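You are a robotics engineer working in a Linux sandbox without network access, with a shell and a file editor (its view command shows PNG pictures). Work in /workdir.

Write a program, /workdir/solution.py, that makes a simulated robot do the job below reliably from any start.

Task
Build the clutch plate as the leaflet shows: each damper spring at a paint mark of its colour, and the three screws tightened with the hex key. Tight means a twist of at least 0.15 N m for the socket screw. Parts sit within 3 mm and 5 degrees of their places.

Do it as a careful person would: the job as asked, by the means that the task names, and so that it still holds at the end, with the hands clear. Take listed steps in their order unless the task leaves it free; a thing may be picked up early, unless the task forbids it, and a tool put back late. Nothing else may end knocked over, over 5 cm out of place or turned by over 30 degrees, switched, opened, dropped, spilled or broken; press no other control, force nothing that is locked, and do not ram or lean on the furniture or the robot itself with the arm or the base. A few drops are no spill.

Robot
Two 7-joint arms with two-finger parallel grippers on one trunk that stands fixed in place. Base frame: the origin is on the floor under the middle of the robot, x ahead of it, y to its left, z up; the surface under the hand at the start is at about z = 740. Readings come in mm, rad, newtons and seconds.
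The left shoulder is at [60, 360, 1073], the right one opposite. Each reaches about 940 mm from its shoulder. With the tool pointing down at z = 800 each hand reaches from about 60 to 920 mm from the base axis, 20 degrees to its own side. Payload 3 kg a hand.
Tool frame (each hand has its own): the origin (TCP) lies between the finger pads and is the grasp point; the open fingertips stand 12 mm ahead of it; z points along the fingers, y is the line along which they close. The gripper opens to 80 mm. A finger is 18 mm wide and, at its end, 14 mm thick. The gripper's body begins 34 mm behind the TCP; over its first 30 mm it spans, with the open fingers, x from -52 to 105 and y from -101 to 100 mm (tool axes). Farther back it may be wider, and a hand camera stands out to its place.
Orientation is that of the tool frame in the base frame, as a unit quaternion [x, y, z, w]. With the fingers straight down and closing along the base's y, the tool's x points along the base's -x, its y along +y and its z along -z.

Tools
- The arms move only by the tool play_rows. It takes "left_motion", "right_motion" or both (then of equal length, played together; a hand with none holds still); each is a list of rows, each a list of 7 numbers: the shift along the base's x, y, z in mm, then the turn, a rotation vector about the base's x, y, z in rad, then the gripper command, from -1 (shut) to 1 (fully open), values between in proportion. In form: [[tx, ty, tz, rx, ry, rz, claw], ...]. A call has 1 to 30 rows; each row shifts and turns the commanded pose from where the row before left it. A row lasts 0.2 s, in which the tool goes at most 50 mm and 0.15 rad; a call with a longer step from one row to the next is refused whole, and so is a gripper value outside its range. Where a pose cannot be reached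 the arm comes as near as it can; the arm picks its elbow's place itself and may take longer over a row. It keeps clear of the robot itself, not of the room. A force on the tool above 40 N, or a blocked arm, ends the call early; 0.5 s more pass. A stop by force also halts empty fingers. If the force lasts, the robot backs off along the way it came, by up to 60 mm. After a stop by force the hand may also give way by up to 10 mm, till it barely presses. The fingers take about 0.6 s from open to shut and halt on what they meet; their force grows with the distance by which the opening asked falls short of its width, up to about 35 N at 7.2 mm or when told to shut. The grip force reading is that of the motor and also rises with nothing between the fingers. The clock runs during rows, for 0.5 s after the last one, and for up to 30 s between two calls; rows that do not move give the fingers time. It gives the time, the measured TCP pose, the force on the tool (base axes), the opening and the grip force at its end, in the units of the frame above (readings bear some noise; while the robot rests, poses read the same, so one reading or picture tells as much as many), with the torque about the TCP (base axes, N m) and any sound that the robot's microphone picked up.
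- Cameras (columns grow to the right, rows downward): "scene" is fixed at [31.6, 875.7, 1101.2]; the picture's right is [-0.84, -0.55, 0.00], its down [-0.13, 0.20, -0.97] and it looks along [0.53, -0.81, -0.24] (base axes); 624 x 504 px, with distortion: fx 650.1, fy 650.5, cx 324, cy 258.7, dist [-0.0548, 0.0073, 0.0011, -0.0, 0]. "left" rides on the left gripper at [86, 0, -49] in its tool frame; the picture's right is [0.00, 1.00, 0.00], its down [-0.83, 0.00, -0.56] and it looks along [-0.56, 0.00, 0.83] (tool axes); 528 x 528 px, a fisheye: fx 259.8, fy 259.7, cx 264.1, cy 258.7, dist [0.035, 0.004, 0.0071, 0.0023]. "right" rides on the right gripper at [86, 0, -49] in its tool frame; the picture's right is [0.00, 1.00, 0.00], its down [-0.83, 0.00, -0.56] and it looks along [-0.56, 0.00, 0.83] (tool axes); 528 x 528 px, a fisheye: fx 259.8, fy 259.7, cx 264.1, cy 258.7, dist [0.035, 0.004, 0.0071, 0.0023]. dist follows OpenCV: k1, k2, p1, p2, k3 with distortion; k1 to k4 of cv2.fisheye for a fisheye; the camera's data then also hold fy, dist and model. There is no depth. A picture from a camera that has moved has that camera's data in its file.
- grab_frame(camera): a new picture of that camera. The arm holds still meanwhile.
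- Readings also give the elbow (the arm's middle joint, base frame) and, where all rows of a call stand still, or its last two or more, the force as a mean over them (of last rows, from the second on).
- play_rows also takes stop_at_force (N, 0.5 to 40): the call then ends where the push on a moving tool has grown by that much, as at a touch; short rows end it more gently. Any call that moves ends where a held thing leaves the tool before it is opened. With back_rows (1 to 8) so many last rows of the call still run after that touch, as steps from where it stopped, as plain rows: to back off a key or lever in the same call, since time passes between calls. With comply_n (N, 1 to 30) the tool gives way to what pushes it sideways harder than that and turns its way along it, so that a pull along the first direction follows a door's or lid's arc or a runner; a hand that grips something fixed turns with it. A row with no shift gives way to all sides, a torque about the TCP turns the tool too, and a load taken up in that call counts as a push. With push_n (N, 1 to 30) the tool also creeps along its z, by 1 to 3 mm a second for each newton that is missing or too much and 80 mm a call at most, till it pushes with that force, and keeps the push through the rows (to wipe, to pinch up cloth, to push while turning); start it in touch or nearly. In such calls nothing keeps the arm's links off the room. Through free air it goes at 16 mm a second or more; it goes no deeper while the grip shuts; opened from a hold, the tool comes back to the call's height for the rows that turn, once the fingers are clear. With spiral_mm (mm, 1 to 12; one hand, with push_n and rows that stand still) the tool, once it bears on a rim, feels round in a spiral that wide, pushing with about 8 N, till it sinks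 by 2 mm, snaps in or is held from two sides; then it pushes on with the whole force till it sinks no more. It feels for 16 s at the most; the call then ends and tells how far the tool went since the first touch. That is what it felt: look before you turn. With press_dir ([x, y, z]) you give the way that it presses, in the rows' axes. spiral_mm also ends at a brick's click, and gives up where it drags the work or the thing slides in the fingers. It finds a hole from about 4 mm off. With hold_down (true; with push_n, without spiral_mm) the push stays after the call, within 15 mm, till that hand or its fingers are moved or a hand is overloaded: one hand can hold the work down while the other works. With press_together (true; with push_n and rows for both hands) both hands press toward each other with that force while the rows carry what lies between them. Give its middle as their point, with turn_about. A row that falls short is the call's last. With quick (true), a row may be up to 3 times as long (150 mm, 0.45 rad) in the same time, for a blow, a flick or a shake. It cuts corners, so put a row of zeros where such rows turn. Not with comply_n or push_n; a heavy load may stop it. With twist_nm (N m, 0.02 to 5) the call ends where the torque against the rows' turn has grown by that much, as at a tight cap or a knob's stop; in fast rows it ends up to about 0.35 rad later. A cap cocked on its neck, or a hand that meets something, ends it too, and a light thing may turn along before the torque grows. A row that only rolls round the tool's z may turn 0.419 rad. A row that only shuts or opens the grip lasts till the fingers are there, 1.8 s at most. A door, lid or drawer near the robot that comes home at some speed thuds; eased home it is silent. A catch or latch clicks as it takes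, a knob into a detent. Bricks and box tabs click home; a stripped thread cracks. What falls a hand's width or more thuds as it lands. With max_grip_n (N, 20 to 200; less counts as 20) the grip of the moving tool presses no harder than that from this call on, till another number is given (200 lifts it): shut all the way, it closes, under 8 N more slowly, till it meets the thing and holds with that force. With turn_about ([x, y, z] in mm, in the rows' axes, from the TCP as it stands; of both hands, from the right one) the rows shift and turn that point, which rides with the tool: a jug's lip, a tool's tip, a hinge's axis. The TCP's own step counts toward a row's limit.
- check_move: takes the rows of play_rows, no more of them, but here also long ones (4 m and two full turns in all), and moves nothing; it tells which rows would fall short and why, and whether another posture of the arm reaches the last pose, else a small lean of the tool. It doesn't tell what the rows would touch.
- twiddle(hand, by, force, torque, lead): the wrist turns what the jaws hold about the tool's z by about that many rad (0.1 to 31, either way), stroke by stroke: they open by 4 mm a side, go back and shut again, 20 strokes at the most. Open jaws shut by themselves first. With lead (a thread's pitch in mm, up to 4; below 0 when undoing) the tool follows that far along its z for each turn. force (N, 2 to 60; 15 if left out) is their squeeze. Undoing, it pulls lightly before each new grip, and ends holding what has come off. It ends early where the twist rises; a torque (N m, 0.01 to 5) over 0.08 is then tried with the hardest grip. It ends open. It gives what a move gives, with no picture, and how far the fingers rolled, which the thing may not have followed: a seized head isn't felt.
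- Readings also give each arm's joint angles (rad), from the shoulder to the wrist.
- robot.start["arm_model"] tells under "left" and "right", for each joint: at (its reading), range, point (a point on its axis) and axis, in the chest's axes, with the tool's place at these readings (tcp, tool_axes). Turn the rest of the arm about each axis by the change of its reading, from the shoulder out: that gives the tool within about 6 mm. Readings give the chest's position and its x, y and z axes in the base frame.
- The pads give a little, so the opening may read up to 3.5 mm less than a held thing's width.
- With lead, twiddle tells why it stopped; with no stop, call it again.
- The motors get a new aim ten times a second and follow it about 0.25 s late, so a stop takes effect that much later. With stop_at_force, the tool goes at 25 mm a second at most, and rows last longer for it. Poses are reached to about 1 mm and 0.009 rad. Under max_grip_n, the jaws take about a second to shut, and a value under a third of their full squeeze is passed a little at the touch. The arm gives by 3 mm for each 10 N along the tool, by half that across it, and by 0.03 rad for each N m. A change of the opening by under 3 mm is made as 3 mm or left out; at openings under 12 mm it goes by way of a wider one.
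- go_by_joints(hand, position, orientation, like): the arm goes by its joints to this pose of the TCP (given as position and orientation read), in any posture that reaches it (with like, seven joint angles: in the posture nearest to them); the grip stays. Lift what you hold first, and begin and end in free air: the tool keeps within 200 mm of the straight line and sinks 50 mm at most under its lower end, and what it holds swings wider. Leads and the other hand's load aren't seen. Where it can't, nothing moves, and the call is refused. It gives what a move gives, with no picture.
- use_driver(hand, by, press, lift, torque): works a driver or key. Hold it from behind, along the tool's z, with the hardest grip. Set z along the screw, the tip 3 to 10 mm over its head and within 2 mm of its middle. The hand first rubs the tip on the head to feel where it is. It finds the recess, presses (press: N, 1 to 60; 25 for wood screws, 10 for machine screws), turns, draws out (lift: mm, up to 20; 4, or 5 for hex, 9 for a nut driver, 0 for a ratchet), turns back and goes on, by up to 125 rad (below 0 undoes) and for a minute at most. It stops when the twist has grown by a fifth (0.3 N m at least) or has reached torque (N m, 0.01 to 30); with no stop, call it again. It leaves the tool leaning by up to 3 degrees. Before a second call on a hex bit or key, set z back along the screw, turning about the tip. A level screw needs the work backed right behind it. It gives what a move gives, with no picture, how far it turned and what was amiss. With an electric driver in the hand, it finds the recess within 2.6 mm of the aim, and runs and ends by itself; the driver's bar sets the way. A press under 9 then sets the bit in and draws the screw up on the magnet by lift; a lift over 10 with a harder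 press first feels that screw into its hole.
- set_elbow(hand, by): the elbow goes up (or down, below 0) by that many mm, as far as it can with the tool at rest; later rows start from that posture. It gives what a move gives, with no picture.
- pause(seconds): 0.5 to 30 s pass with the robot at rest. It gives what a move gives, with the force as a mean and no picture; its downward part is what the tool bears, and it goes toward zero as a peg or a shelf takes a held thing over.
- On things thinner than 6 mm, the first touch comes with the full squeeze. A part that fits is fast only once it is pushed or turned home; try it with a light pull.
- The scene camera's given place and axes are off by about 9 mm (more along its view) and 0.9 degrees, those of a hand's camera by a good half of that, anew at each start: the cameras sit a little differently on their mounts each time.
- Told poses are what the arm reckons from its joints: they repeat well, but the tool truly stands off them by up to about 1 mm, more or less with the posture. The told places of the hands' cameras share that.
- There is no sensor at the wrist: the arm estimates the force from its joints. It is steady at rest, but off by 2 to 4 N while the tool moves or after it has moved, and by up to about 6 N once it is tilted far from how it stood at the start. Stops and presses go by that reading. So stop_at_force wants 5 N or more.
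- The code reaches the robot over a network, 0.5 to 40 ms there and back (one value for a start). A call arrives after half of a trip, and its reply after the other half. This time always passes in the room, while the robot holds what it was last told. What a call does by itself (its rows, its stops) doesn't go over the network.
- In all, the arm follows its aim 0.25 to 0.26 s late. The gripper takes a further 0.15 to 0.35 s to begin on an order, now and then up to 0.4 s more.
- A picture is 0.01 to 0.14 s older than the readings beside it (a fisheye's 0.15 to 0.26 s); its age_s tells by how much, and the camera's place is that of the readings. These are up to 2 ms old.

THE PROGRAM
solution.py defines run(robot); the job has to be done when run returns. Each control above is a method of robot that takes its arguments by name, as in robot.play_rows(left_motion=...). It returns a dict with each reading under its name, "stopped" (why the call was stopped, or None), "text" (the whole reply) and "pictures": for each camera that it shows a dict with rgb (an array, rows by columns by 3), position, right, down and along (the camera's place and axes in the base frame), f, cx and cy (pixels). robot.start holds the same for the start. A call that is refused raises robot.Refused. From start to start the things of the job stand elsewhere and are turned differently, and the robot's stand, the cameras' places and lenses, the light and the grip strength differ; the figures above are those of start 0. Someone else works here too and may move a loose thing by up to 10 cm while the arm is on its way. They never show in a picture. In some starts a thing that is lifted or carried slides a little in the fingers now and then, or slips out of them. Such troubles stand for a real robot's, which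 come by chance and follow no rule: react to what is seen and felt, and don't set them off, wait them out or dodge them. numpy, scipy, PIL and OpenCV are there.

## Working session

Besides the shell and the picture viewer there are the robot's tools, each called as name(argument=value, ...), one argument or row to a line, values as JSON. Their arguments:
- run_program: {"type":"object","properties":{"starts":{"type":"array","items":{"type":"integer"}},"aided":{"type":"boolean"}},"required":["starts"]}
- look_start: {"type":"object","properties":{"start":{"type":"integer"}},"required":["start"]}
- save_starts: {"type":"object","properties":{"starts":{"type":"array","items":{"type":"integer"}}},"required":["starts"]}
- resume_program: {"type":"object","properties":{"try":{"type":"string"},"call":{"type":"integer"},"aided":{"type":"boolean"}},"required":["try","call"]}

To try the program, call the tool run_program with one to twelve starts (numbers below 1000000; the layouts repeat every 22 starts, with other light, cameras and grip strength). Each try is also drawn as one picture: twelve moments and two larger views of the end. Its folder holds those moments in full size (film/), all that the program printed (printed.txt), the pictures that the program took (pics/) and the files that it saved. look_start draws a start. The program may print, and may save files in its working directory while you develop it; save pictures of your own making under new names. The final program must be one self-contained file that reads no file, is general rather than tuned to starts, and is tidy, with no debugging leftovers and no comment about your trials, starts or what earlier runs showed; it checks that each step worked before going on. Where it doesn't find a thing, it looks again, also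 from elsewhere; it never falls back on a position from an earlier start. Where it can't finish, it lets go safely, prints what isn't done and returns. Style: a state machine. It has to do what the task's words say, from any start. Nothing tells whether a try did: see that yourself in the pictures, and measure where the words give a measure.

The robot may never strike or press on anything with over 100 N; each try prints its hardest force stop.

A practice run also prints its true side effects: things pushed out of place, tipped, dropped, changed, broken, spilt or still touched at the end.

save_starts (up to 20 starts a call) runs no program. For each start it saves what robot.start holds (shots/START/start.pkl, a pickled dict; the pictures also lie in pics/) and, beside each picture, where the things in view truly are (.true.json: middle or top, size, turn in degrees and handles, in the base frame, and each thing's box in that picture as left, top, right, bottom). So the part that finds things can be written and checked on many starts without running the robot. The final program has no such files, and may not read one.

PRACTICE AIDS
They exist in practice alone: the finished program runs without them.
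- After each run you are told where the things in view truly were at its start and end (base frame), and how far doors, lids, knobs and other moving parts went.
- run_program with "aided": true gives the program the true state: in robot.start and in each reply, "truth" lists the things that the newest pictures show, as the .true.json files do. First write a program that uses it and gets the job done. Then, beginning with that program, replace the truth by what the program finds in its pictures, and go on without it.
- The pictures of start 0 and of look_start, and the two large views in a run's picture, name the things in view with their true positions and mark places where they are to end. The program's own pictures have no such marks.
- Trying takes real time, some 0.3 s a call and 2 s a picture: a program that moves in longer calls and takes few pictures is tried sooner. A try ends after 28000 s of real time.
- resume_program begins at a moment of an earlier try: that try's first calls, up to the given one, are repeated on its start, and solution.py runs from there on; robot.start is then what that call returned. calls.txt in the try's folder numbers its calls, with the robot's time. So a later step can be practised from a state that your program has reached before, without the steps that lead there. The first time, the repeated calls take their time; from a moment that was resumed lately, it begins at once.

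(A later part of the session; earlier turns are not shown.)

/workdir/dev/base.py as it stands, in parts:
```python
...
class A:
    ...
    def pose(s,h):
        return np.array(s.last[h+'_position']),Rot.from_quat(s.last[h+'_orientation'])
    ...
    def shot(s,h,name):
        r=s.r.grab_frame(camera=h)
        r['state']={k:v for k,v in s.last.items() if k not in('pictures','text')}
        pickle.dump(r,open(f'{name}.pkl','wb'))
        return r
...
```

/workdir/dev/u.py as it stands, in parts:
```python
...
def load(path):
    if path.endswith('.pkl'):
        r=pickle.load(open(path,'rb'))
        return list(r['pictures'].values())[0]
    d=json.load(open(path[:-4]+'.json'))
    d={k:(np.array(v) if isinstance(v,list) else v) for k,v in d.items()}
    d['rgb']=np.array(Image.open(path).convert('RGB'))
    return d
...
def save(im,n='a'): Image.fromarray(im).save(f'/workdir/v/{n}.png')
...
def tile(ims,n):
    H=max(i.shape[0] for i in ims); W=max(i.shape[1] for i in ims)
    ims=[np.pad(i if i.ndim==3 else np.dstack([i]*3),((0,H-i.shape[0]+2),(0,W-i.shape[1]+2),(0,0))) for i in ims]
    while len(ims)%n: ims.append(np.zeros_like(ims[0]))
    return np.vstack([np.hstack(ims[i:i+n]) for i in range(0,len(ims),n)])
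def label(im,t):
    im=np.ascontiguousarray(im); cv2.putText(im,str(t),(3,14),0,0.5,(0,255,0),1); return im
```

resume_program(
  try="007_start0",
  call=238,
  aided=true,
)

```text
start 0: the program ran to its end; ended at 370 s after 57 calls; force stops 0; side effects: clutch key is still touched; pressed on wallx- with the arm or base; picture: runs/009_start0/film.png
truly, at the start (base frame, mm): splined hub middle [607.0, 332.0, 768.0], turned -90.0 degrees; damper cover middle [611.0, -266.0, 759.0], turned -179.0 degrees; friction washer middle [473.0, -120.0, 761.0], turned -90.0 degrees; friction washer middle [473.0, -270.0, 761.0], turned -90.0 degrees; blue preload ring middle [473.0, -195.0, 761.0], turned -90.0 degrees; red damper spring middle [560.0, 445.0, 762.0], turned -109.0 degrees; yellow damper spring middle [421.0, 405.0, 762.0], turned -90.0 degrees; red damper spring middle [472.0, 310.0, 762.0], turned -180.0 degrees; yellow damper spring middle [421.0, 337.0, 762.0], turned -90.0 degrees; red damper spring middle [483.0, 269.0, 762.0], turned -90.0 degrees; yellow damper spring middle [421.0, 269.0, 762.0], turned -90.0 degrees; socket screw middle [359.0, -36.0, 750.0], turned 148.0 degrees; socket screw middle [405.0, -158.0, 763.0], turned -90.0 degrees; socket screw middle [357.0, -198.0, 750.0], turned -165.0 degrees; long hex key middle [403.0, -280.0, 810.0], turned -90.0 degrees; clutch plate leaflet middle [836.0, 15.0, 873.0], turned -94.0 degrees
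truly, at the end (base frame, mm): splined hub middle [547.0, 70.0, 797.0], turned -90.0 degrees; damper cover middle [548.0, 70.0, 799.0], turned 150.0 degrees; friction washer middle [473.0, -270.0, 761.0], turned -90.0 degrees; red damper spring middle [593.0, 96.0, 784.0], turned -60.0 degrees; yellow damper spring middle [592.0, 44.0, 784.0], turned -121.0 degrees; red damper spring middle [547.0, 18.0, 784.0], turned 180.0 degrees; yellow damper spring middle [547.0, 122.0, 784.0], turned 0.0 degrees; red damper spring middle [502.0, 96.0, 784.0], turned -121.0 degrees; yellow damper spring middle [502.0, 44.0, 784.0], turned -59.0 degrees; socket screw middle [359.0, -36.0, 750.0], turned 148.0 degrees; socket screw middle [477.0, 70.0, 799.0], turned -148.0 degrees; socket screw middle [357.0, -198.0, 750.0], turned -165.0 degrees; long hex key middle [477.0, 71.0, 864.0], turned 175.0 degrees; lined clutch disc middle [547.0, 70.0, 788.0], turned -90.0 degrees; clutch job board middle [535.0, 70.0, 761.0], turned -90.0 degrees; clutch plate leaflet middle [836.0, 15.0, 873.0], turned -94.0 degrees
 -0.7, 5.6] M [-0.12, 0.19, -0.1] w 15.0 
seek 338.9 [476.2, 70.0, 917.0] j7 -3.183 F [-2.3, -0.9, 8.1] M [-0.21, -0.11, -0.2] w 15.0 
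seek 339.8 [476.6, 70.4, 916.9] j7 -2.988 F [-3.1, 0.6, 9.9] M [-0.39, -0.03, -0.29] w 14.8 
seek 340.7 [476.7, 70.4, 916.9] j7 -2.789 F [-0.2, 0.3, 11.1] M [-0.15, -0.04, -0.27] w 14.8 
seek 341.6 [477.6, 71.3, 916.9] j7 -2.597 F [-1.3, -0.1, 11.6] M [-0.24, -0.06, -0.44] w 14.8 
seek 342.5 [478.1, 71.3, 916.7] j7 -2.412 F [-0.9, 1.0, 12.6] M [-0.19, -0.13, -0.2] w 14.8 
seek 343.4 [478.3, 71.4, 916.3] j7 -2.241 F [-1.7, -0.6, 14.1] M [-0.03, -0.06, -0.1] w 14.8 
k9 [([478.0, 71.0, 868.0], -8.0, 2, [808.0, 927.0])]
turn 345.9 [478.0, 70.8, 915.2] j7 1.531 F [-0.9, -0.4, 15.6] M [-0.24, -0.02, -0.23] w 14.6 
k10 [([359.0, -36.0, 750.0], 148.0, 180, [740.0, 760.0]), ([477.0, 70.0, 800.0], 114.0, 0, [790.0, 810.0]), ([357.0, -198.0, 750.0], -165.0, 180, [740.0, 760.0])]
back 349.9 [475.7, 69.5, 915.7] j7 -3.428 F [-0.8, 0.2, -2.0] M [-0.14, 0.04, -0.24] w 14.6 
l0 [([478.0, 71.0, 869.0], 63.0, 3, [809.0, 928.0])]
in 351.0 [477.1, 70.8, 914.9] j7 -3.437 F [-2.5, -1.3, 13.7] M [-0.12, 0.13, -0.23] w 14.6 
turn 352.6 [477.0, 71.9, 914.9] j7 -2.093 F [-0.4, 0.7, -1.1] M [-0.2, 0.17, -0.1] w 14.8 stopped in row 4 (right hand): the torque grew by the amount asked; the commanded pose is now the measured one
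m0 [([359.0, -36.0, 750.0], 148.0, 180, [740.0, 760.0]), ([477.0, 70.0, 800.0], 114.0, 0, [790.0, 810.0]), ([357.0, -198.0, 750.0], -165.0, 180, [740.0, 760.0])]
back 357.1 [477.4, 71.5, 923.7] j7 -3.634 F [-0.7, 0.2, -0.7] M [-0.05, 0.21, -0.15] w 14.6 
l1 [([478.0, 72.0, 876.0], 117.0, 0, [818.0, 934.0])]
in 358.2 [476.7, 71.2, 915.2] j7 -3.641 F [-0.2, -0.1, 0.6] M [-0.11, 0.25, -0.06] w 14.6 
turn 361.3 [477.1, 71.0, 914.1] j7 1.552 F [0.1, -0.9, -0.7] M [-0.2, 0.02, -0.11] w 14.6 
m1 [([359.0, -36.0, 750.0], 148.0, 180, [740.0, 760.0]), ([477.0, 70.0, 800.0], 111.0, 0, [790.0, 810.0]), ([357.0, -198.0, 750.0], -165.0, 180, [740.0, 760.0])]
back 365.7 [476.5, 71.5, 923.1] j7 -3.637 F [-1.6, 0.9, -2.1] M [-0.15, -0.26, -0.16] w 14.6 
l2 [([477.0, 71.0, 876.0], 117.0, 0, [818.0, 934.0])]
in 366.9 [476.4, 71.5, 914.8] j7 -3.644 F [-1.4, 0.1, 2.2] M [-0.22, -0.17, -0.11] w 14.6 
turn 370.4 [477.4, 71.4, 911.9] j7 1.581 F [-0.5, 0.6, -0.8] M [-0.17, 0.04, -0.21] w 14.6 
m2 [([359.0, -36.0, 750.0], 148.0, 180, [740.0, 760.0]), ([477.0, 70.0, 799.0], -148.0, 0, [789.0, 809.0]), ([357.0, -198.0, 750.0], -165.0, 180, [740.0, 760.0])]
```

```bash
cd /workdir; d=$(ls -d runs/*/ | tail -1); cat ${d}printed.txt | sed 's/(\[359.0[^)]*), //; s/, (\[357.0[^)]*)//' | cut -c1-300 | grep -v "^left \[.*None\|^right \[.*None\|^joints" | head -50
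```

```text
grip right 26 26.5 0.1 None [1.2, 1.9, -1.7]
grip right 0 12.1 35.1 None [-1.4, 1.0, 0.0]
fine right [476.2  69.6 825. ] [[-0.1, -0.3], [-0.1, -0.3], [-0.1, -0.3], [0.4, 0.2], [0.4, 0.2]] [-0.4 -0.2 -0.1] [0.    0.    0.001]
k3 [([477.0, 70.0, 800.0], -88.0, 0, [790.0, 810.0])]
f0 313.0 [476.4, 70.2, 815.1] j7 1.693 F [-1.4, 1.5, 3.1] M [-0.14, 0.19, -0.18] w 12.1 
open 314.5 [476.4, 70.2, 815.1] j7 1.693 F [-1.3, -0.6, -1.3] M [-0.11, 0.17, -0.17] w 21.9 
back 317.7 [476.4, 68.8, 813.6] j7 -2.979 F [0.0, 1.0, -2.3] M [-0.21, 0.13, -0.14] w 21.9 
shut 318.9 [476.0, 69.0, 813.6] j7 -2.978 F [-2.0, 2.5, -2.1] M [-0.22, 0.13, -0.14] w 12.1 
f1 319.7 [475.9, 69.1, 813.6] j7 -2.882 F [-1.6, 0.6, -0.4] M [-0.23, 0.05, -0.1] w 12.1 stopped in row 2 (right hand): the torque grew by the amount asked; the commanded pose is now the measured one
k4 [([477.0, 70.0, 800.0], -170.0, 0, [790.0, 810.0])]
grip right 26 26.0 0.1 None [-0.7, 0.9, -0.6]
k5 [([477.0, 70.0, 800.0], -170.0, 0, [790.0, 810.0])]
grip right 40 40.0 0.0 None [-0.6, 0.0, 0.3]
grip right 0 15.0 35.1 None [-0.2, 0.6, -0.5]
k7 [([403.0, -281.0, 910.0], -90.0, 0, [852.0, 968.0])]
fine right [476.2  69.6 920. ] [[0.1, 0.2]] [-0.1 -0.2  0. ] [-0.003  0.001 -0.002]
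k8 [([477.0, 70.0, 800.0], -170.0, 0, [790.0, 810.0])]
touch 338.0 [476.2, 69.9, 917.1] j7 -3.37 F [-0.9, -0.7, 5.6] M [-0.12, 0.19, -0.1] w 15.0 
seek 338.9 [476.2, 70.0, 917.0] j7 -3.183 F [-2.3, -0.9, 8.1] M [-0.21, -0.11, -0.2] w 15.0 
seek 339.8 [476.6, 70.4, 916.9] j7 -2.988 F [-3.1, 0.6, 9.9] M [-0.39, -0.03, -0.29] w 14.8 
seek 340.7 [476.7, 70.4, 916.9] j7 -2.789 F [-0.2, 0.3, 11.1] M [-0.15, -0.04, -0.27] w 14.8 
seek 341.6 [477.6, 71.3, 916.9] j7 -2.597 F [-1.3, -0.1, 11.6] M [-0.24, -0.06, -0.44] w 14.8 
seek 342.5 [478.1, 71.3, 916.7] j7 -2.412 F [-0.9, 1.0, 12.6] M [-0.19, -0.13, -0.2] w 14.8 
seek 343.4 [478.3, 71.4, 916.3] j7 -2.241 F [-1.7, -0.6, 14.1] M [-0.03, -0.06, -0.1] w 14.8 
k9 [([478.0, 71.0, 868.0], -8.0, 2, [808.0, 927.0])]
turn 345.9 [478.0, 70.8, 915.2] j7 1.531 F [-0.9, -0.4, 15.6] M [-0.24, -0.02, -0.23] w 14.6 
k10 [([477.0, 70.0, 800.0], 114.0, 0, [790.0, 810.0])]
back 349.9 [475.7, 69.5, 915.7] j7 -3.428 F [-0.8, 0.2, -2.0] M [-0.14, 0.04, -0.24] w 14.6 
l0 [([478.0, 71.0, 869.0], 63.0, 3, [809.0, 928.0])]
in 351.0 [477.1, 70.8, 914.9] j7 -3.437 F [-2.5, -1.3, 13.7] M [-0.12, 0.13, -0.23] w 14.6 
turn 352.6 [477.0, 71.9, 914.9] j7 -2.093 F [-0.4, 0.7, -1.1] M [-0.2, 0.17, -0.1] w 14.8 stopped in row 4 (right hand): the torque grew by the amount asked; the commanded pose is now the measured one
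m0 [([477.0, 70.0, 800.0], 114.0, 0, [790.0, 810.0])]
back 357.1 [477.4, 71.5, 923.7] j7 -3.634 F [-0.7, 0.2, -0.7] M [-0.05, 0.21, -0.15] w 14.6 
l1 [([478.0, 72.0, 876.0], 117.0, 0, [818.0, 934.0])]
in 358.2 [476.7, 71.2, 915.2] j7 -3.641 F [-0.2, -0.1, 0.6] M [-0.11, 0.25, -0.06] w 14.6 
turn 361.3 [477.1, 71.0, 914.1] j7 1.552 F [0.1, -0.9, -0.7] M [-0.2, 0.02, -0.11] w 14.6 
m1 [([477.0, 70.0, 800.0], 111.0, 0, [790.0, 810.0])]
back 365.7 [476.5, 71.5, 923.1] j7 -3.637 F [-1.6, 0.9, -2.1] M [-0.15, -0.26, -0.16] w 14.6 
l2 [([477.0, 71.0, 876.0], 117.0, 0, [818.0, 934.0])]
in 366.9 [476.4, 71.5, 914.8] j7 -3.644 F [-1.4, 0.1, 2.2] M [-0.22, -0.17, -0.11] w 14.6 
turn 370.4 [477.4, 71.4, 911.9] j7 1.581 F [-0.5, 0.6, -0.8] M [-0.17, 0.04, -0.21] w 14.6 
m2 [([477.0, 70.0, 799.0], -148.0, 0, [789.0, 809.0])]
```

```bash
cd /workdir; sed -n '262,275p' runs/009_start0/calls.txt | tr '\n' ';'; cat dev/base.py > solution.py; cat >> solution.py <<'EOF'
def run(robot):
    a=A(robot); h='right'
    def play(rows,tag,**k):
        a.last=robot.play_rows(right_motion=[list(map(float,r)) for r in rows],**k); r=a.last
        print(tag,r['clock'],r['right_position'],'j',r['right_joint angles'][2],r['right_joint angles'][6],'F',r['right_ft_force'],'Mz',r['right_moment'][2],(r['stopped'] or '')[:150])
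        a.cmd[h]=a.pose(h); return r
    def roll(ang,dz,claw=-1):
        n=int(np.ceil(abs(ang)/0.41)); return [[0,0,dz/n,0,0,-ang/n,claw]]*n
    def tr(n):
        r=a.shot(h,n); print('   ',n,[(t['centre'],t['yaw'],t['tilt'],t['foot_top_z']) for t in r['truth'] if ('screw' in t['name'] and t['centre'][2]>780) or 'key' in t['name']])
    Z=[0,0,0,0,0,0,-1]
    play(roll(0.7,0),'pre'); tr('a')
    play([[0,0,-1.5,0,0,0,-1]]*2,'near')
    for i in range(5):
        r=play([[0,0,0,0,0,-0.15,-1]]*4,'seek',push_n=4)
        if r['right_position'][2]<914.5: break
    tr('b')
    r=play([Z]*4,'seat',push_n=6); tr('c')
    play([[0,0,1.5,0,0,0,-1]],'ease')
    play(roll(1.5,-0.3),'turn'); tr('d')
    play([[0,0,0,0,0,0.04,-1]],'relax'); tr('e')
    for dx,dy,dw in [(0,0,0),(0.5,0,0),(1,0,0),(-0.5,0,0),(-1,0,0),(0,0.5,0),(0,1,0),(0,-0.5,0),(0,-1,0),(1.5,0,0),(-1.5,0,0),(0,0,0.1),(0,0,-0.1),(0,0,0.25),(0,0,0.5),(0,0,0)]:
        play([[0,0,4,0,0,0,-1]]*2+[[dx,dy,0,0,0,dw/4,-1]]+[[0,0,0,0,0,dw/4,-1]]*3+[[0,0,-2,0,0,0,-1]]*3,f'try {dx} {dy} {dw}')
        robot.play_rows(right_motion=[[0,0,6,0,0,0,-1],[-dx,-dy,0,0,0,-dw/4,-1]]+[[0,0,0,0,0,-dw/4,-1]]*3+[[0,0,-4,0,0,0,-1]]*2) 
    tr('f')
EOF
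```

```text
262 325.1 s go_by_joints;263 326.2 s play_rows;264 327.9 s play_rows;265 329.4 s play_rows;266 331.7 s play_rows;267 331.7 s grab_frame;268 335.2 s go_by_joints;269 336.7 s play_rows;270 336.7 s grab_frame;271 338.0 s play_rows;272 338.9 s play_rows;273 339.8 s play_rows;274 340.7 s play_rows;275 341.6 s play_rows;
```

```bash
cd /workdir; ls; cat solution.py; ls runs
```

```text
dev
pics
runs
shots
solution.py
start0
v
import numpy as np, pickle, cv2
from scipy.spatial.transform import Rotation as Rot
class A:
    def __init__(s,robot):
        s.r=robot; s.last=robot.start; s.n=0
        s.claw={h:min(1,robot.start[h+'_width']/40-1) for h in('left','right')}
        s.cmd={h:s.pose(h) for h in('left','right')}
    def pose(s,h):
        return np.array(s.last[h+'_position']),Rot.from_quat(s.last[h+'_orientation'])
    def go(s,h,p,R=None,step=40,wait=2,quiet=False,**k):
        p0,R0=s.cmd[h]
        if R is None: R=R0
        d=np.array(p)-p0; w=(R*R0.inv()).as_rotvec()
        n=int(max(1,np.ceil(np.linalg.norm(d)/step),np.ceil(np.linalg.norm(w)/0.14)))
        rows=[list(map(float,[*(d/n),*(w/n),s.claw[h]]))]*n+[[0,0,0,0,0,0,s.claw[h]]]*wait
        for i in range(0,len(rows),30):
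            s.last=s.r.play_rows(**{h+'_motion':rows[i:i+30]},**k)
            if s.last['stopped']: break
        s.cmd[h]=(np.array(p,float),R)
        e=s.pose(h)
        if not quiet: print(h,np.round(p,1),np.round(e[0]-p,1),np.round((e[1]*R.inv()).as_rotvec(),3),s.last['stopped'],s.last[h+'_ft_force'])
        if s.last['stopped']: s.cmd[h]=e
    def grip(s,h,w,**k):
        s.claw[h]=float(np.clip(w/40-1,-1,1))
        s.last=s.r.play_rows(**{h+'_motion':[[0,0,0,0,0,0,s.claw[h]]]},**k)
        print('grip',h,w,s.last[h+'_width'],s.last[h+'_gripper_force'],s.last['stopped'],s.last[h+'_ft_force'])
    def shot(s,h,name):
        r=s.r.grab_frame(camera=h)
        r['state']={k:v for k,v in s.last.items() if k not in('pictures','text')}
        pickle.dump(r,open(f'{name}.pkl','wb'))
        return r
def D(yaw=0,pitch=0,roll=0):
    return Rot.from_euler('ZYX',[yaw,pitch,roll],degrees=True)*Rot.from_quat([0,1,0,0])
def axes(x,z):
    x=np.array(x,float);z=np.array(z,float);x/=np.linalg.norm(x);z/=np.linalg.norm(z)
    return Rot.from_matrix(np.c_[x,np.cross(z,x),z])
def aim(c,R,dist):
    return np.array(c)-R.apply(np.array([86,0,-49])+dist*np.array([-0.559,0,0.829]))
def fine(s,h,p,R=None,tol=0.3):
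    p=np.array(p,float)
    if R is None: R=s.want[h]
    s.want=getattr(s,'want',{}); s.want[h]=R
    s.go(h,p,R,quiet=True,wait=3)
    log=[]
    for i in range(5):
        e=s.pose(h); d=p-e[0]; w=(R*e[1].inv()).as_rotvec(); log.append(d[:2].round(1).tolist())
        if np.abs(d[:2]).max()<tol or np.abs(d).max()>4: break
        d[2]=0
        s.last=s.r.play_rows(**{h+'_motion':[list(map(float,[*(0.6*d),0,0,0,s.claw[h]]))]+[[0,0,0,0,0,0,s.claw[h]]]*2})
    e=s.pose(h); print('fine',h,p.round(1),log,(e[0]-p).round(1),(e[1]*R.inv()).as_rotvec().round(3))
def joints(s,h,p,R,**k):
    s.last=s.r.go_by_joints(hand=h,position=list(map(float,p)),orientation=list(map(float,R.as_quat())),**k)
    s.cmd[h]=(np.array(p,float),R); e=s.pose(h)
    print('joints',h,np.round(p,1),(e[0]-p).round(1),(e[1]*R.inv()).as_rotvec().round(3),s.last[h+'_joint angles'],s.last[h+'_elbow'],s.last['stopped'])
A.joints=joints
def call(s,h,f,**k):
    s.last=getattr(s.r,f)(**k); s.cmd[h]=s.pose(h)
    print(f,[l for l in s.last['text'].split('\n') if not l.startswith(('left' if h=='right' else 'right','chest',h+'_joint',h+'_elbow'))], [k for k in s.last if not k.startswith(('left','right','chest'))])
A.call=call
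A.fine=fine
def dz(s,h,d,step=3,**k):
    s.go(h,s.cmd[h][0]+[0,0,d],step=step,**k)
A.dz=dz
def truth(s,h,name,n):
    r=s.shot(h,n)
    print(n,[(t['centre'],t['yaw'],t['tilt'],t['foot_top_z']) for t in r.get('truth',[]) if name in t['name']])
A.truth=truth
class Kin:
    def __init__(s,start,h):
        m=start['arm_model'][h]; s.h=h
        M=np.array(start['chest axes']).T; o=np.array(start['chest position'])
        s.at=np.array(m['at']); s.rng=np.array(m['range'])
        s.pt=np.array(m['point'])@M.T+o; s.ax=np.array(m['axis'])@M.T; s.ax/=np.linalg.norm(s.ax,axis=1)[:,None]
        s.tcp=M@np.array(m['tcp'])+o; s.R=Rot.from_matrix(M@np.array(m['tool_axes']).T).as_matrix()
    def fk(s,q):
        R=np.eye(3); t=np.zeros(3); P=[];Ax=[]
        Rs=Rot.from_rotvec(s.ax*(q-s.at)[:,None]).as_matrix()
        for i in range(7):
            P.append(R@s.pt[i]+t); Ax.append(R@s.ax[i])
            t=t+R@(s.pt[i]-Rs[i]@s.pt[i]); R=R@Rs[i]
        return R@s.tcp+t,R@s.R,np.array(P),np.array(Ax)
    def ik(s,p,R,q0,j3=0):
        q=np.array(q0,float); R=R.as_matrix()
        for it in range(60):
            x,M,P,Ax=s.fk(q)
            e=np.r_[(p-x)/300,Rot.from_matrix(R@M.T).as_rotvec(),j3-q[2]]
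            if np.abs(e).max()<1e-4: return q
            J=np.vstack([np.cross(Ax,x-P).T/300,Ax.T,np.eye(7)[2]])
            d=np.linalg.solve(J.T@J+1e-4*np.eye(7),J.T@e); q+=d*min(1,0.5/np.abs(d).max())
        return None
    def ok(s,q): return q is not None and np.all(q>s.rng[:,0]+0.05) and np.all(q<s.rng[:,1]-0.05)
    def solve(s,p,R,j3=0):
        best=[]
        for j7 in(-2.5,-0.8,1):
            q=s.ik(np.array(p,float),R,[0.3,0.2,0,2.2,0,0.8,j7],j3)
            if s.ok(q): best.append(q)
        return best
def jk(s,h,p,R):
    if not hasattr(s,'K'):
        st=pickle.load(open('/workdir/dev/start0.pkl','rb')) if 'arm_model' not in s.r.start else s.r.start
        s.K={g:Kin(st,g) for g in('left','right')}
    Q=s.K[h].solve(p,R); s.joints(h,p,R,like=list(map(float,Q[0])))
A.jk=jk
def run(robot):
    a=A(robot); h='right'
    def play(rows,tag,**k):
        a.last=robot.play_rows(right_motion=[list(map(float,r)) for r in rows],**k); r=a.last
        print(tag,r['clock'],r['right_position'],'j',r['right_joint angles'][2],r['right_joint angles'][6],'F',r['right_ft_force'],'Mz',r['right_moment'][2],(r['stopped'] or '')[:150])
        a.cmd[h]=a.pose(h); return r
    def roll(ang,dz,claw=-1):
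        n=int(np.ceil(abs(ang)/0.41)); return [[0,0,dz/n,0,0,-ang/n,claw]]*n
    def tr(n):
        r=a.shot(h,n); print('   ',n,[(t['centre'],t['yaw'],t['tilt'],t['foot_top_z']) for t in r['truth'] if ('screw' in t['name'] and t['centre'][2]>780) or 'key' in t['name']])
    Z=[0,0,0,0,0,0,-1]
    play(roll(0.7,0),'pre'); tr('a')
    play([[0,0,-1.5,0,0,0,-1]]*2,'near')
    for i in range(5):
        r=play([[0,0,0,0,0,-0.15,-1]]*4,'seek',push_n=4)
        if r['right_position'][2]<914.5: break
    tr('b')
    r=play([Z]*4,'seat',push_n=6); tr('c')
    play([[0,0,1.5,0,0,0,-1]],'ease')
    play(roll(1.5,-0.3),'turn'); tr('d')
    play([[0,0,0,0,0,0.04,-1]],'relax'); tr('e')
    for dx,dy,dw in [(0,0,0),(0.5,0,0),(1,0,0),(-0.5,0,0),(-1,0,0),(0,0.5,0),(0,1,0),(0,-0.5,0),(0,-1,0),(1.5,0,0),(-1.5,0,0),(0,0,0.1),(0,0,-0.1),(0,0,0.25),(0,0,0.5),(0,0,0)]:
        play([[0,0,4,0,0,0,-1]]*2+[[dx,dy,0,0,0,dw/4,-1]]+[[0,0,0,0,0,dw/4,-1]]*3+[[0,0,-2,0,0,0,-1]]*3,f'try {dx} {dy} {dw}')
        robot.play_rows(right_motion=[[0,0,6,0,0,0,-1],[-dx,-dy,0,0,0,-dw/4,-1]]+[[0,0,0,0,0,-dw/4,-1]]*3+[[0,0,-4,0,0,0,-1]]*2) 
    tr('f')
003_start1
004_start0
005_start0
006_start0
007_start0
008_start0
009_start0
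```

```bash
cd /workdir; cat dev/u.py; cat dev/cal0.py; cat dev/m1.py
```

```text
import numpy as np, cv2, pickle, json, glob, os
from PIL import Image
def load(path):
    if path.endswith('.pkl'):
        r=pickle.load(open(path,'rb'))
        return list(r['pictures'].values())[0]
    d=json.load(open(path[:-4]+'.json'))
    d={k:(np.array(v) if isinstance(v,list) else v) for k,v in d.items()}
    d['rgb']=np.array(Image.open(path).convert('RGB'))
    return d
def proj(p,X):
    X=np.asarray(X,float)-p['position']
    x,y,z=X@p['right'],X@p['down'],X@p['along']
    k=p['dist']
    if p['model']=='fisheye':
        r=np.hypot(x,y)+1e-9; t=np.arctan2(r,z); t2=t*t
        td=t*(1+t2*(k[0]+t2*(k[1]+t2*(k[2]+t2*k[3]))))
        return np.stack([p['cx']+p['f']*td*x/r,p['cy']+p['fy']*td*y/r],-1)
    x=x/z;y=y/z;r2=x*x+y*y;g=1+r2*(k[0]+r2*(k[1]+r2*k[4]))
    return np.stack([p['cx']+p['f']*(x*g+2*k[2]*x*y+k[3]*(r2+2*x*x)),p['cy']+p['fy']*(y*g+k[2]*(r2+2*y*y)+2*k[3]*x*y)],-1)
def ray(p,uv):
    uv=np.asarray(uv,float); x=(uv[...,0]-p['cx'])/p['f']; y=(uv[...,1]-p['cy'])/p['fy']
    td=np.hypot(x,y)+1e-9; t=td.copy(); k=p['dist']
    for _ in range(12):
        t2=t*t; t=td/(1+t2*(k[0]+t2*(k[1]+t2*(k[2]+t2*k[3]))))
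    s=np.sin(t)/td
    return (x*s)[...,None]*p['right']+(y*s)[...,None]*p['down']+np.cos(t)[...,None]*p['along']
def hit(p,uv,z):
    d=ray(p,uv); return p['position']+d*((z-p['position'][2])/d[...,2])[...,None]
def plane(p,o,ex,ey,w,h,s):
    u=(np.arange(int(w*s))-(int(w*s)-1)/2)/s; v=(np.arange(int(h*s))-(int(h*s)-1)/2)/s
    X=np.array(o,float)+u[None,:,None]*np.array(ex,float)+v[:,None,None]*np.array(ey,float)
    m=proj(p,X).astype(np.float32)
    return cv2.remap(p['rgb'],m[...,0],m[...,1],cv2.INTER_CUBIC)
def ortho(p,c,w,h,s,grid=0):
    """image right=+y, down=+x"""
    im=plane(p,c,[0,1,0],[1,0,0],w,h,s)
    if grid:
        H,W=im.shape[:2]
        for k in range(-40,41):
            x=int(round((W-1)/2+k*grid*s)); y=int(round((H-1)/2+k*grid*s))
            if 0<=x<W: im[::6,x]=(0,255,255) if k else (255,0,255)
            if 0<=y<H: im[y,::6]=(0,255,255) if k else (255,0,255)
    return im
def gam(im,g=0.7): return (255*(im/255.)**g).astype(np.uint8)
def save(im,n='a'): Image.fromarray(im).save(f'/workdir/v/{n}.png')
def up(im,f): return cv2.resize(im,None,fx=f,fy=f,interpolation=cv2.INTER_CUBIC)
def tile(ims,n):
    H=max(i.shape[0] for i in ims); W=max(i.shape[1] for i in ims)
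    ims=[np.pad(i if i.ndim==3 else np.dstack([i]*3),((0,H-i.shape[0]+2),(0,W-i.shape[1]+2),(0,0))) for i in ims]
    while len(ims)%n: ims.append(np.zeros_like(ims[0]))
    return np.vstack([np.hstack(ims[i:i+n]) for i in range(0,len(ims),n)])
def label(im,t):
    im=np.ascontiguousarray(im); cv2.putText(im,str(t),(3,14),0,0.5,(0,255,0),1); return im
from u import *
from scipy.optimize import least_squares
from scipy.spatial.transform import Rotation as Rot
from scipy import ndimage as ni
def corr(p,c):
    M=np.c_[p['right'],p['down'],p['along']]
    U,_,V=np.linalg.svd(M); M=U@V
    q=dict(p); q['position']=p['position']+M@c[:3]
    M=M@Rot.from_rotvec(c[3:]).as_matrix()
    q['right'],q['down'],q['along']=M.T
    return q
def marks(p,c):
    s=3; im=ortho(p,c,230,230,s).astype(float)
    R,G,B=im[...,0],im[...,1],im[...,2]
    sat=(R-B)/(R+G+B+10)
    m=sat>0.17
    lab,n=ni.label(m); out=[]
    for i in range(1,n+1):
        mk=lab==i; A=mk.sum()/s/s
        if 120<A<260:
            y,x=ni.center_of_mass(mk)
            X=np.array([c[0]+(y-(im.shape[0]-1)/2)/s,c[1]+(x-(im.shape[1]-1)/2)/s,c[2]])
            if 65<np.hypot(*(X[:2]-c[:2]))<100: out.append((X,A))
    return out
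if __name__=='__main__':
  res={}
  for h in['right','left']:
    P=[load(f'../runs/005_start0/cal_{h}{i}.pkl') for i in range(10)]
    C=np.array([547,70,785.]); c=np.zeros(6)
    for it in range(3):
        obs=[]
        for i,p in enumerate(P):
            q=corr(p,c)
            for X,A in marks(q,C):
                k=int(np.round((np.degrees(np.arctan2(X[1]-70,X[0]-547))-30)/60))%6
                obs.append((i,k,proj(q,X)))
        def f(v):
            Q=[corr(p,v[:6]) for p in P]; a=np.radians(30+60*np.arange(6))+v[10]
            X=np.c_[v[6]+v[9]*np.cos(a),v[7]+v[9]*np.sin(a),np.full(6,v[8])]
            return np.concatenate([proj(Q[i],X[k])-uv for i,k,uv in obs])
        r=least_squares(f,np.r_[c,C,82,0],loss='soft_l1',f_scale=0.5,x_scale=np.r_[1,1,1,.01,.01,.01,1,1,1,1,.01])
        c=r.x[:6]; C=r.x[6:9]
    print(h,len(obs),r.x.round(4),'rms',r.fun.std())
    e=r.fun.reshape(-1,2)
    for i in range(10):
        m=[j for j,o in enumerate(obs) if o[0]==i]; print(i,len(m),e[m].mean(0).round(2),e[m].std(0).round(2))
    res[h]=c
  pickle.dump(res,open('cal0.pkl','wb'))
from cal0 import *
cal=pickle.load(open('cal0.pkl','rb'))
def L(path,h='right'): return corr(load('../runs/'+path+'.pkl'),cal[h])
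def circ(p,c,r,n=120):
    a=np.linspace(0,2*np.pi,n); return proj(p,np.c_[c[0]+r*np.cos(a),c[1]+r*np.sin(a),np.full(n,c[2])])
def view(p,c,half,f,items,g=0.6):
    u,v=np.round(proj(p,c)).astype(int); x0,y0=u-half,v-half
    im=np.pad(p['rgb'],((200,200),(200,200),(0,0)))[y0+200:y0+200+2*half,x0+200:x0+200+2*half]
    im=gam(up(im,f),g)
    for pts in items:
        for q in (pts-[x0,y0]+0.5)*f-0.5: 
            x,y=np.round(q).astype(int)
            if 0<=x<im.shape[1]-1 and 0<=y<im.shape[0]-1: im[y:y+2,x:x+2]=(0,255,0)
    return im
```

resume_program(
  try="009_start0",
  call=270,
  aided=true,
)

```text
start 0: the program ran to its end; ended at 417 s after 49 calls; force stops 0; side effects: clutch key is still touched; pressed on wallx- with the arm or base; picture: runs/010_start0/film.png
truly, at the start (base frame, mm): splined hub middle [607.0, 332.0, 768.0], turned -90.0 degrees; damper cover middle [611.0, -266.0, 759.0], turned -179.0 degrees; friction washer middle [473.0, -120.0, 761.0], turned -90.0 degrees; friction washer middle [473.0, -270.0, 761.0], turned -90.0 degrees; blue preload ring middle [473.0, -195.0, 761.0], turned -90.0 degrees; red damper spring middle [560.0, 445.0, 762.0], turned -109.0 degrees; yellow damper spring middle [421.0, 405.0, 762.0], turned -90.0 degrees; red damper spring middle [472.0, 310.0, 762.0], turned -180.0 degrees; yellow damper spring middle [421.0, 337.0, 762.0], turned -90.0 degrees; red damper spring middle [483.0, 269.0, 762.0], turned -90.0 degrees; yellow damper spring middle [421.0, 269.0, 762.0], turned -90.0 degrees; socket screw middle [359.0, -36.0, 750.0], turned 148.0 degrees; socket screw middle [405.0, -158.0, 763.0], turned -90.0 degrees; socket screw middle [357.0, -198.0, 750.0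], turned -165.0 degrees; long hex key middle [403.0, -280.0, 810.0], turned -90.0 degrees; clutch plate leaflet middle [836.0, 15.0, 873.0], turned -94.0 degrees
truly, at the end (base frame, mm): splined hub middle [547.0, 70.0, 797.0], turned -90.0 degrees; damper cover middle [548.0, 70.0, 799.0], turned 150.0 degrees; friction washer middle [473.0, -270.0, 761.0], turned -90.0 degrees; red damper spring middle [593.0, 96.0, 784.0], turned -60.0 degrees; yellow damper spring middle [592.0, 44.0, 784.0], turned -121.0 degrees; red damper spring middle [547.0, 18.0, 784.0], turned 180.0 degrees; yellow damper spring middle [547.0, 122.0, 784.0], turned 0.0 degrees; red damper spring middle [502.0, 96.0, 784.0], turned -121.0 degrees; yellow damper spring middle [502.0, 44.0, 784.0], turned -59.0 degrees; socket screw middle [359.0, -36.0, 750.0], turned 148.0 degrees; socket screw middle [477.0, 70.0, 799.0], turned -20.0 degrees; socket screw middle [357.0, -198.0, 750.0], turned -165.0 degrees; long hex key middle [472.0, 68.0, 862.0], turned 124.0 degrees; lined clutch disc middle [547.0, 70.0, 788.0], turned -90.0 degrees; clutch job board middle [535.0, 70.0, 761.0], turned -90.0 degrees; clutch plate leaflet middle [836.0, 15.0, 873.0], turned -94.0 degrees
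.3, 0.2, 2.0] Mz -0.09 
seek 341.5 [475.8, 70.2, 916.0] j -0.169 -1.534 F [-0.7, 0.4, 5.6] Mz -0.41 
seek 342.9 [476.3, 70.2, 915.9] j -0.239 -0.962 F [-0.1, 1.6, 1.2] Mz -0.31 
seek 344.1 [476.3, 70.2, 915.7] j -0.311 -0.389 F [-1.1, 2.2, 2.3] Mz -0.25 
seek 345.6 [476.3, 69.9, 911.8] j -0.384 0.182 F [-0.3, 0.8, 3.8] Mz -0.17 
    b [([477.0, 70.0, 799.0], 65.0, 0, [789.0, 809.0]), ([477.0, 70.0, 863.0], -152.0, 0, [804.0, 921.0])]
seat 347.0 [476.3, 70.0, 911.8] j -0.384 0.182 F [-0.2, 0.4, 3.4] Mz -0.14 
    c [([477.0, 70.0, 799.0], 65.0, 0, [789.0, 809.0]), ([477.0, 70.0, 863.0], -152.0, 0, [804.0, 921.0])]
ease 347.7 [476.3, 70.0, 911.8] j -0.382 0.185 F [-1.2, 0.2, 2.0] Mz -0.15 
turn 349.0 [476.7, 69.6, 911.6] j -0.625 1.58 F [0.7, 0.8, 1.7] Mz -0.09 
    d [([477.0, 70.0, 799.0], -20.0, 0, [789.0, 809.0]), ([477.0, 70.0, 862.0], 122.0, 0, [804.0, 920.0])]
relax 349.7 [476.7, 69.8, 911.6] j -0.618 1.543 F [0.4, -0.1, 1.3] Mz -0.18 
    e [([477.0, 70.0, 799.0], -20.0, 0, [789.0, 809.0]), ([477.0, 70.0, 862.0], 124.0, 0, [804.0, 920.0])]
try 0 0 0 352.0 [476.7, 69.6, 912.7] j -0.616 1.541 F [-0.6, 0.2, -0.2] Mz -0.06 
try 0.5 0 0 356.2 [476.7, 69.6, 912.6] j -0.611 1.543 F [-1.6, 0.3, -0.7] Mz -0.14 
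try 1 0 0 360.4 [477.2, 69.5, 912.4] j -0.604 1.545 F [-1.2, 0.9, -1.2] Mz -0.04 
try -0.5 0 0 364.6 [475.8, 69.8, 916.2] j -0.604 1.553 F [-2.2, 0.3, 5.1] Mz 0.05 
try -1 0 0 368.9 [475.9, 69.9, 916.1] j -0.599 1.553 F [-0.8, -0.6, 4.2] Mz -0.11 
try 0 0.5 0 373.1 [476.6, 69.9, 916.0] j -0.593 1.555 F [-0.2, -0.4, 4.9] Mz -0.13 
try 0 1 0 377.2 [476.8, 71.2, 915.7] j -0.62 1.546 F [-1.8, -0.2, 4.2] Mz -0.25 
try 0 -0.5 0 381.5 [476.1, 68.6, 912.7] j -0.614 1.543 F [-0.2, 1.9, -1.9] Mz -0.15 
try 0 -1 0 385.7 [475.6, 68.7, 913.4] j -0.611 1.546 F [-1.2, 0.2, -1.8] Mz -0.16 
try 1.5 0 0 390.0 [478.0, 70.2, 915.4] j -0.606 1.55 F [-1.9, -0.9, 4.0] Mz -0.26 
try -1.5 0 0 394.2 [474.5, 69.7, 912.4] j -0.6 1.553 F [-1.5, 0.5, -0.3] Mz -0.03 
try 0 0 0.1 398.4 [475.9, 69.7, 912.4] j -0.576 1.463 F [-1.5, -0.1, -2.4] Mz -0.11 
try 0 0 -0.1 402.6 [476.7, 69.6, 912.9] j -0.63 1.635 F [-1.3, 1.9, -0.6] Mz -0.04 
try 0 0 0.25 406.9 [476.4, 69.3, 912.7] j -0.56 1.319 F [-1.5, 0.2, -0.6] Mz -0.13 
try 0 0 0.5 411.1 [476.3, 69.5, 912.5] j -0.529 1.077 F [-0.4, 0.5, -1.1] Mz -0.03 
try 0 0 0 415.2 [476.2, 69.2, 912.9] j -0.593 1.555 F [-2.3, 1.0, -2.4] Mz 0.14 
    f [([477.0, 70.0, 799.0], -20.0, 0, [789.0, 809.0]), ([472.0, 68.0, 862.0], 124.0, 5, [804.0, 921.0])]
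```

```bash
cd /workdir/dev; cat > t1.py <<'E'
from u import *
ims=[]
for k in [0,2,6,9]:
    s=pickle.load(open(f'../shots/{k}/start.pkl','rb'))
    for c in ['scene','left','right']:
        ims.append(label(cv2.resize(s['pictures'][c]['rgb'],None,fx=.8,fy=.8,interpolation=cv2.INTER_AREA),f'{k}{c}'))
save(tile(ims,3))
for k in range(22):
    s=pickle.load(open(f'../shots/{k}/start.pkl','rb'))
    t=json.load(open(glob.glob(f'../shots/{k}/pics/*scene*.true.json')[0]))
    T=t if isinstance(t,list) else t.get('things',t)
    d=[x for x in T if 'disc' in x['name']]
    print(k,np.round(s['left_position']),np.round(s['right_position']),d[0]['centre'] if d else None, np.round(s['chest position']))
print(T[0]); print(s['arm_model']['right'])
E
python t1.py
```

```text
0 [ 480.  400. 1039.] [ 606. -165. 1018.] None [  -0.    0. 1073.]
1 [ 587.  178. 1012.] [ 579. -297. 1089.] [447.0, -80.0, 788.0] [   0.   -0. 1073.]
2 [ 580.  297. 1041.] [ 522. -213. 1059.] [747.0, -30.0, 788.0] [  -0.    0. 1073.]
3 [ 489.  353. 1106.] [ 480.  -68. 1012.] [497.0, 70.0, 788.0] [  -0.    0. 1073.]
4 [ 549.  402. 1022.] [ 408.  -40. 1058.] [497.0, 70.0, 788.0] [  -0.   -0. 1073.]
5 [ 530.  412. 1080.] [ 647.  -58. 1114.] [547.0, 70.0, 788.0] [  -0.    0. 1073.]
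6 [ 633.  240. 1044.] [ 565. -341. 1008.] [697.0, -80.0, 788.0] [   0.    0. 1073.]
7 [ 458.  434. 1112.] [ 480.  -68. 1005.] [497.0, 70.0, 788.0] [  -0.   -0. 1073.]
8 [ 603.  314. 1107.] [ 586. -104. 1047.] [497.0, 20.0, 788.0] [   0.   -0. 1073.]
9 [ 631.  242. 1044.] [ 573. -219. 1099.] [497.0, -80.0, 788.0] [   0.    0. 1073.]
10 [ 573.  234. 1094.] [ 467. -275. 1044.] [497.0, -80.0, 788.0] [  -0.   -0. 1073.]
11 [ 590.  374. 1078.] [ 578. -199. 1023.] [597.0, 20.0, 788.0] [   0.    0. 1073.]
12 [ 443.  322. 1114.] [ 640. -144. 1096.] None [   0.    0. 1073.]
13 [ 548.  179. 1099.] [ 535. -274. 1031.] [447.0, -80.0, 788.0] [   0.    0. 1073.]
14 [ 525.  273. 1062.] [ 520. -161. 1028.] [547.0, -30.0, 788.0] [  -0.   -0. 1073.]
15 [ 546.  411. 1048.] [ 674. -118. 1063.] [497.0, 20.0, 788.0] [  -0.   -0. 1073.]
16 [ 459.  314. 1106.] [ 683. -122. 1080.] [547.0, 20.0, 788.0] [  -0.   -0. 1073.]
17 [ 472.  382. 1019.] [ 610. -110. 1084.] [547.0, 70.0, 788.0] [  -0.    0. 1073.]
18 [ 508.  337. 1087.] [ 594. -208. 1103.] [597.0, 20.0, 788.0] [   0.    0. 1073.]
19 [ 546.  385. 1023.] [ 603. -115. 1108.] [547.0, 20.0, 788.0] [   0.    0. 1073.]
20 [ 498.  287. 1038.] [ 524. -147. 1014.] [547.0, -30.0, 788.0] [   0.    0. 1073.]
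21 [ 451.  269. 1049.] [ 544. -232. 1074.] [547.0, -30.0, 788.0] [   0.    0. 1073.]
{'name': 'splined hub', 'centre': [631.0, 325.0, 768.0], 'size': [149.0, 147.0, 32.0], 'yaw': 154.0, 'tilt': 0, 'foot_top_z': [752.0, 784.0]}
{'at': [0.15411, -0.14067, 0.10158, 2.2239, 0.01693, 1.05837, 0.24696], 'range': [[-2.86234, 2.86234], [-1.72788, 1.72788], [-2.86234, 2.86234], [0.10472, 3.03687], [-2.86234, 2.86234], [-0.57596, 3.12414], [-3.64774, 2.07694]], 'point': [[60.0, -360.0, 0.0], [60.0, -360.0, 0.0], [16.2, -366.8, 312.9], [95.3, -346.1, 324.4], [458.6, -253.2, 207.7], [458.6, -253.2, 207.7], [543.9, -231.6, 100.7]], 'axis': [[0.0, 0.0, 1.0], [-0.1536, 0.9881, 0.0], [-0.1385, -0.0215, 0.9901], [-0.252, 0.9676, -0.0142], [0.8448, 0.2128, -0.491], [-0.2439, 0.9698, 0.0006], [-0.0009, 0.0004, -1.0]], 'slides': [False, False, False, False, False, False, False], 'tcp': [543.8, -231.6, 0.7], 'tool_axes': [[-1.0, 0.0006, 0.0009], [0.0006, 1.0, 0.0004], [-0.0009, 0.0004, -1.0]]}
```

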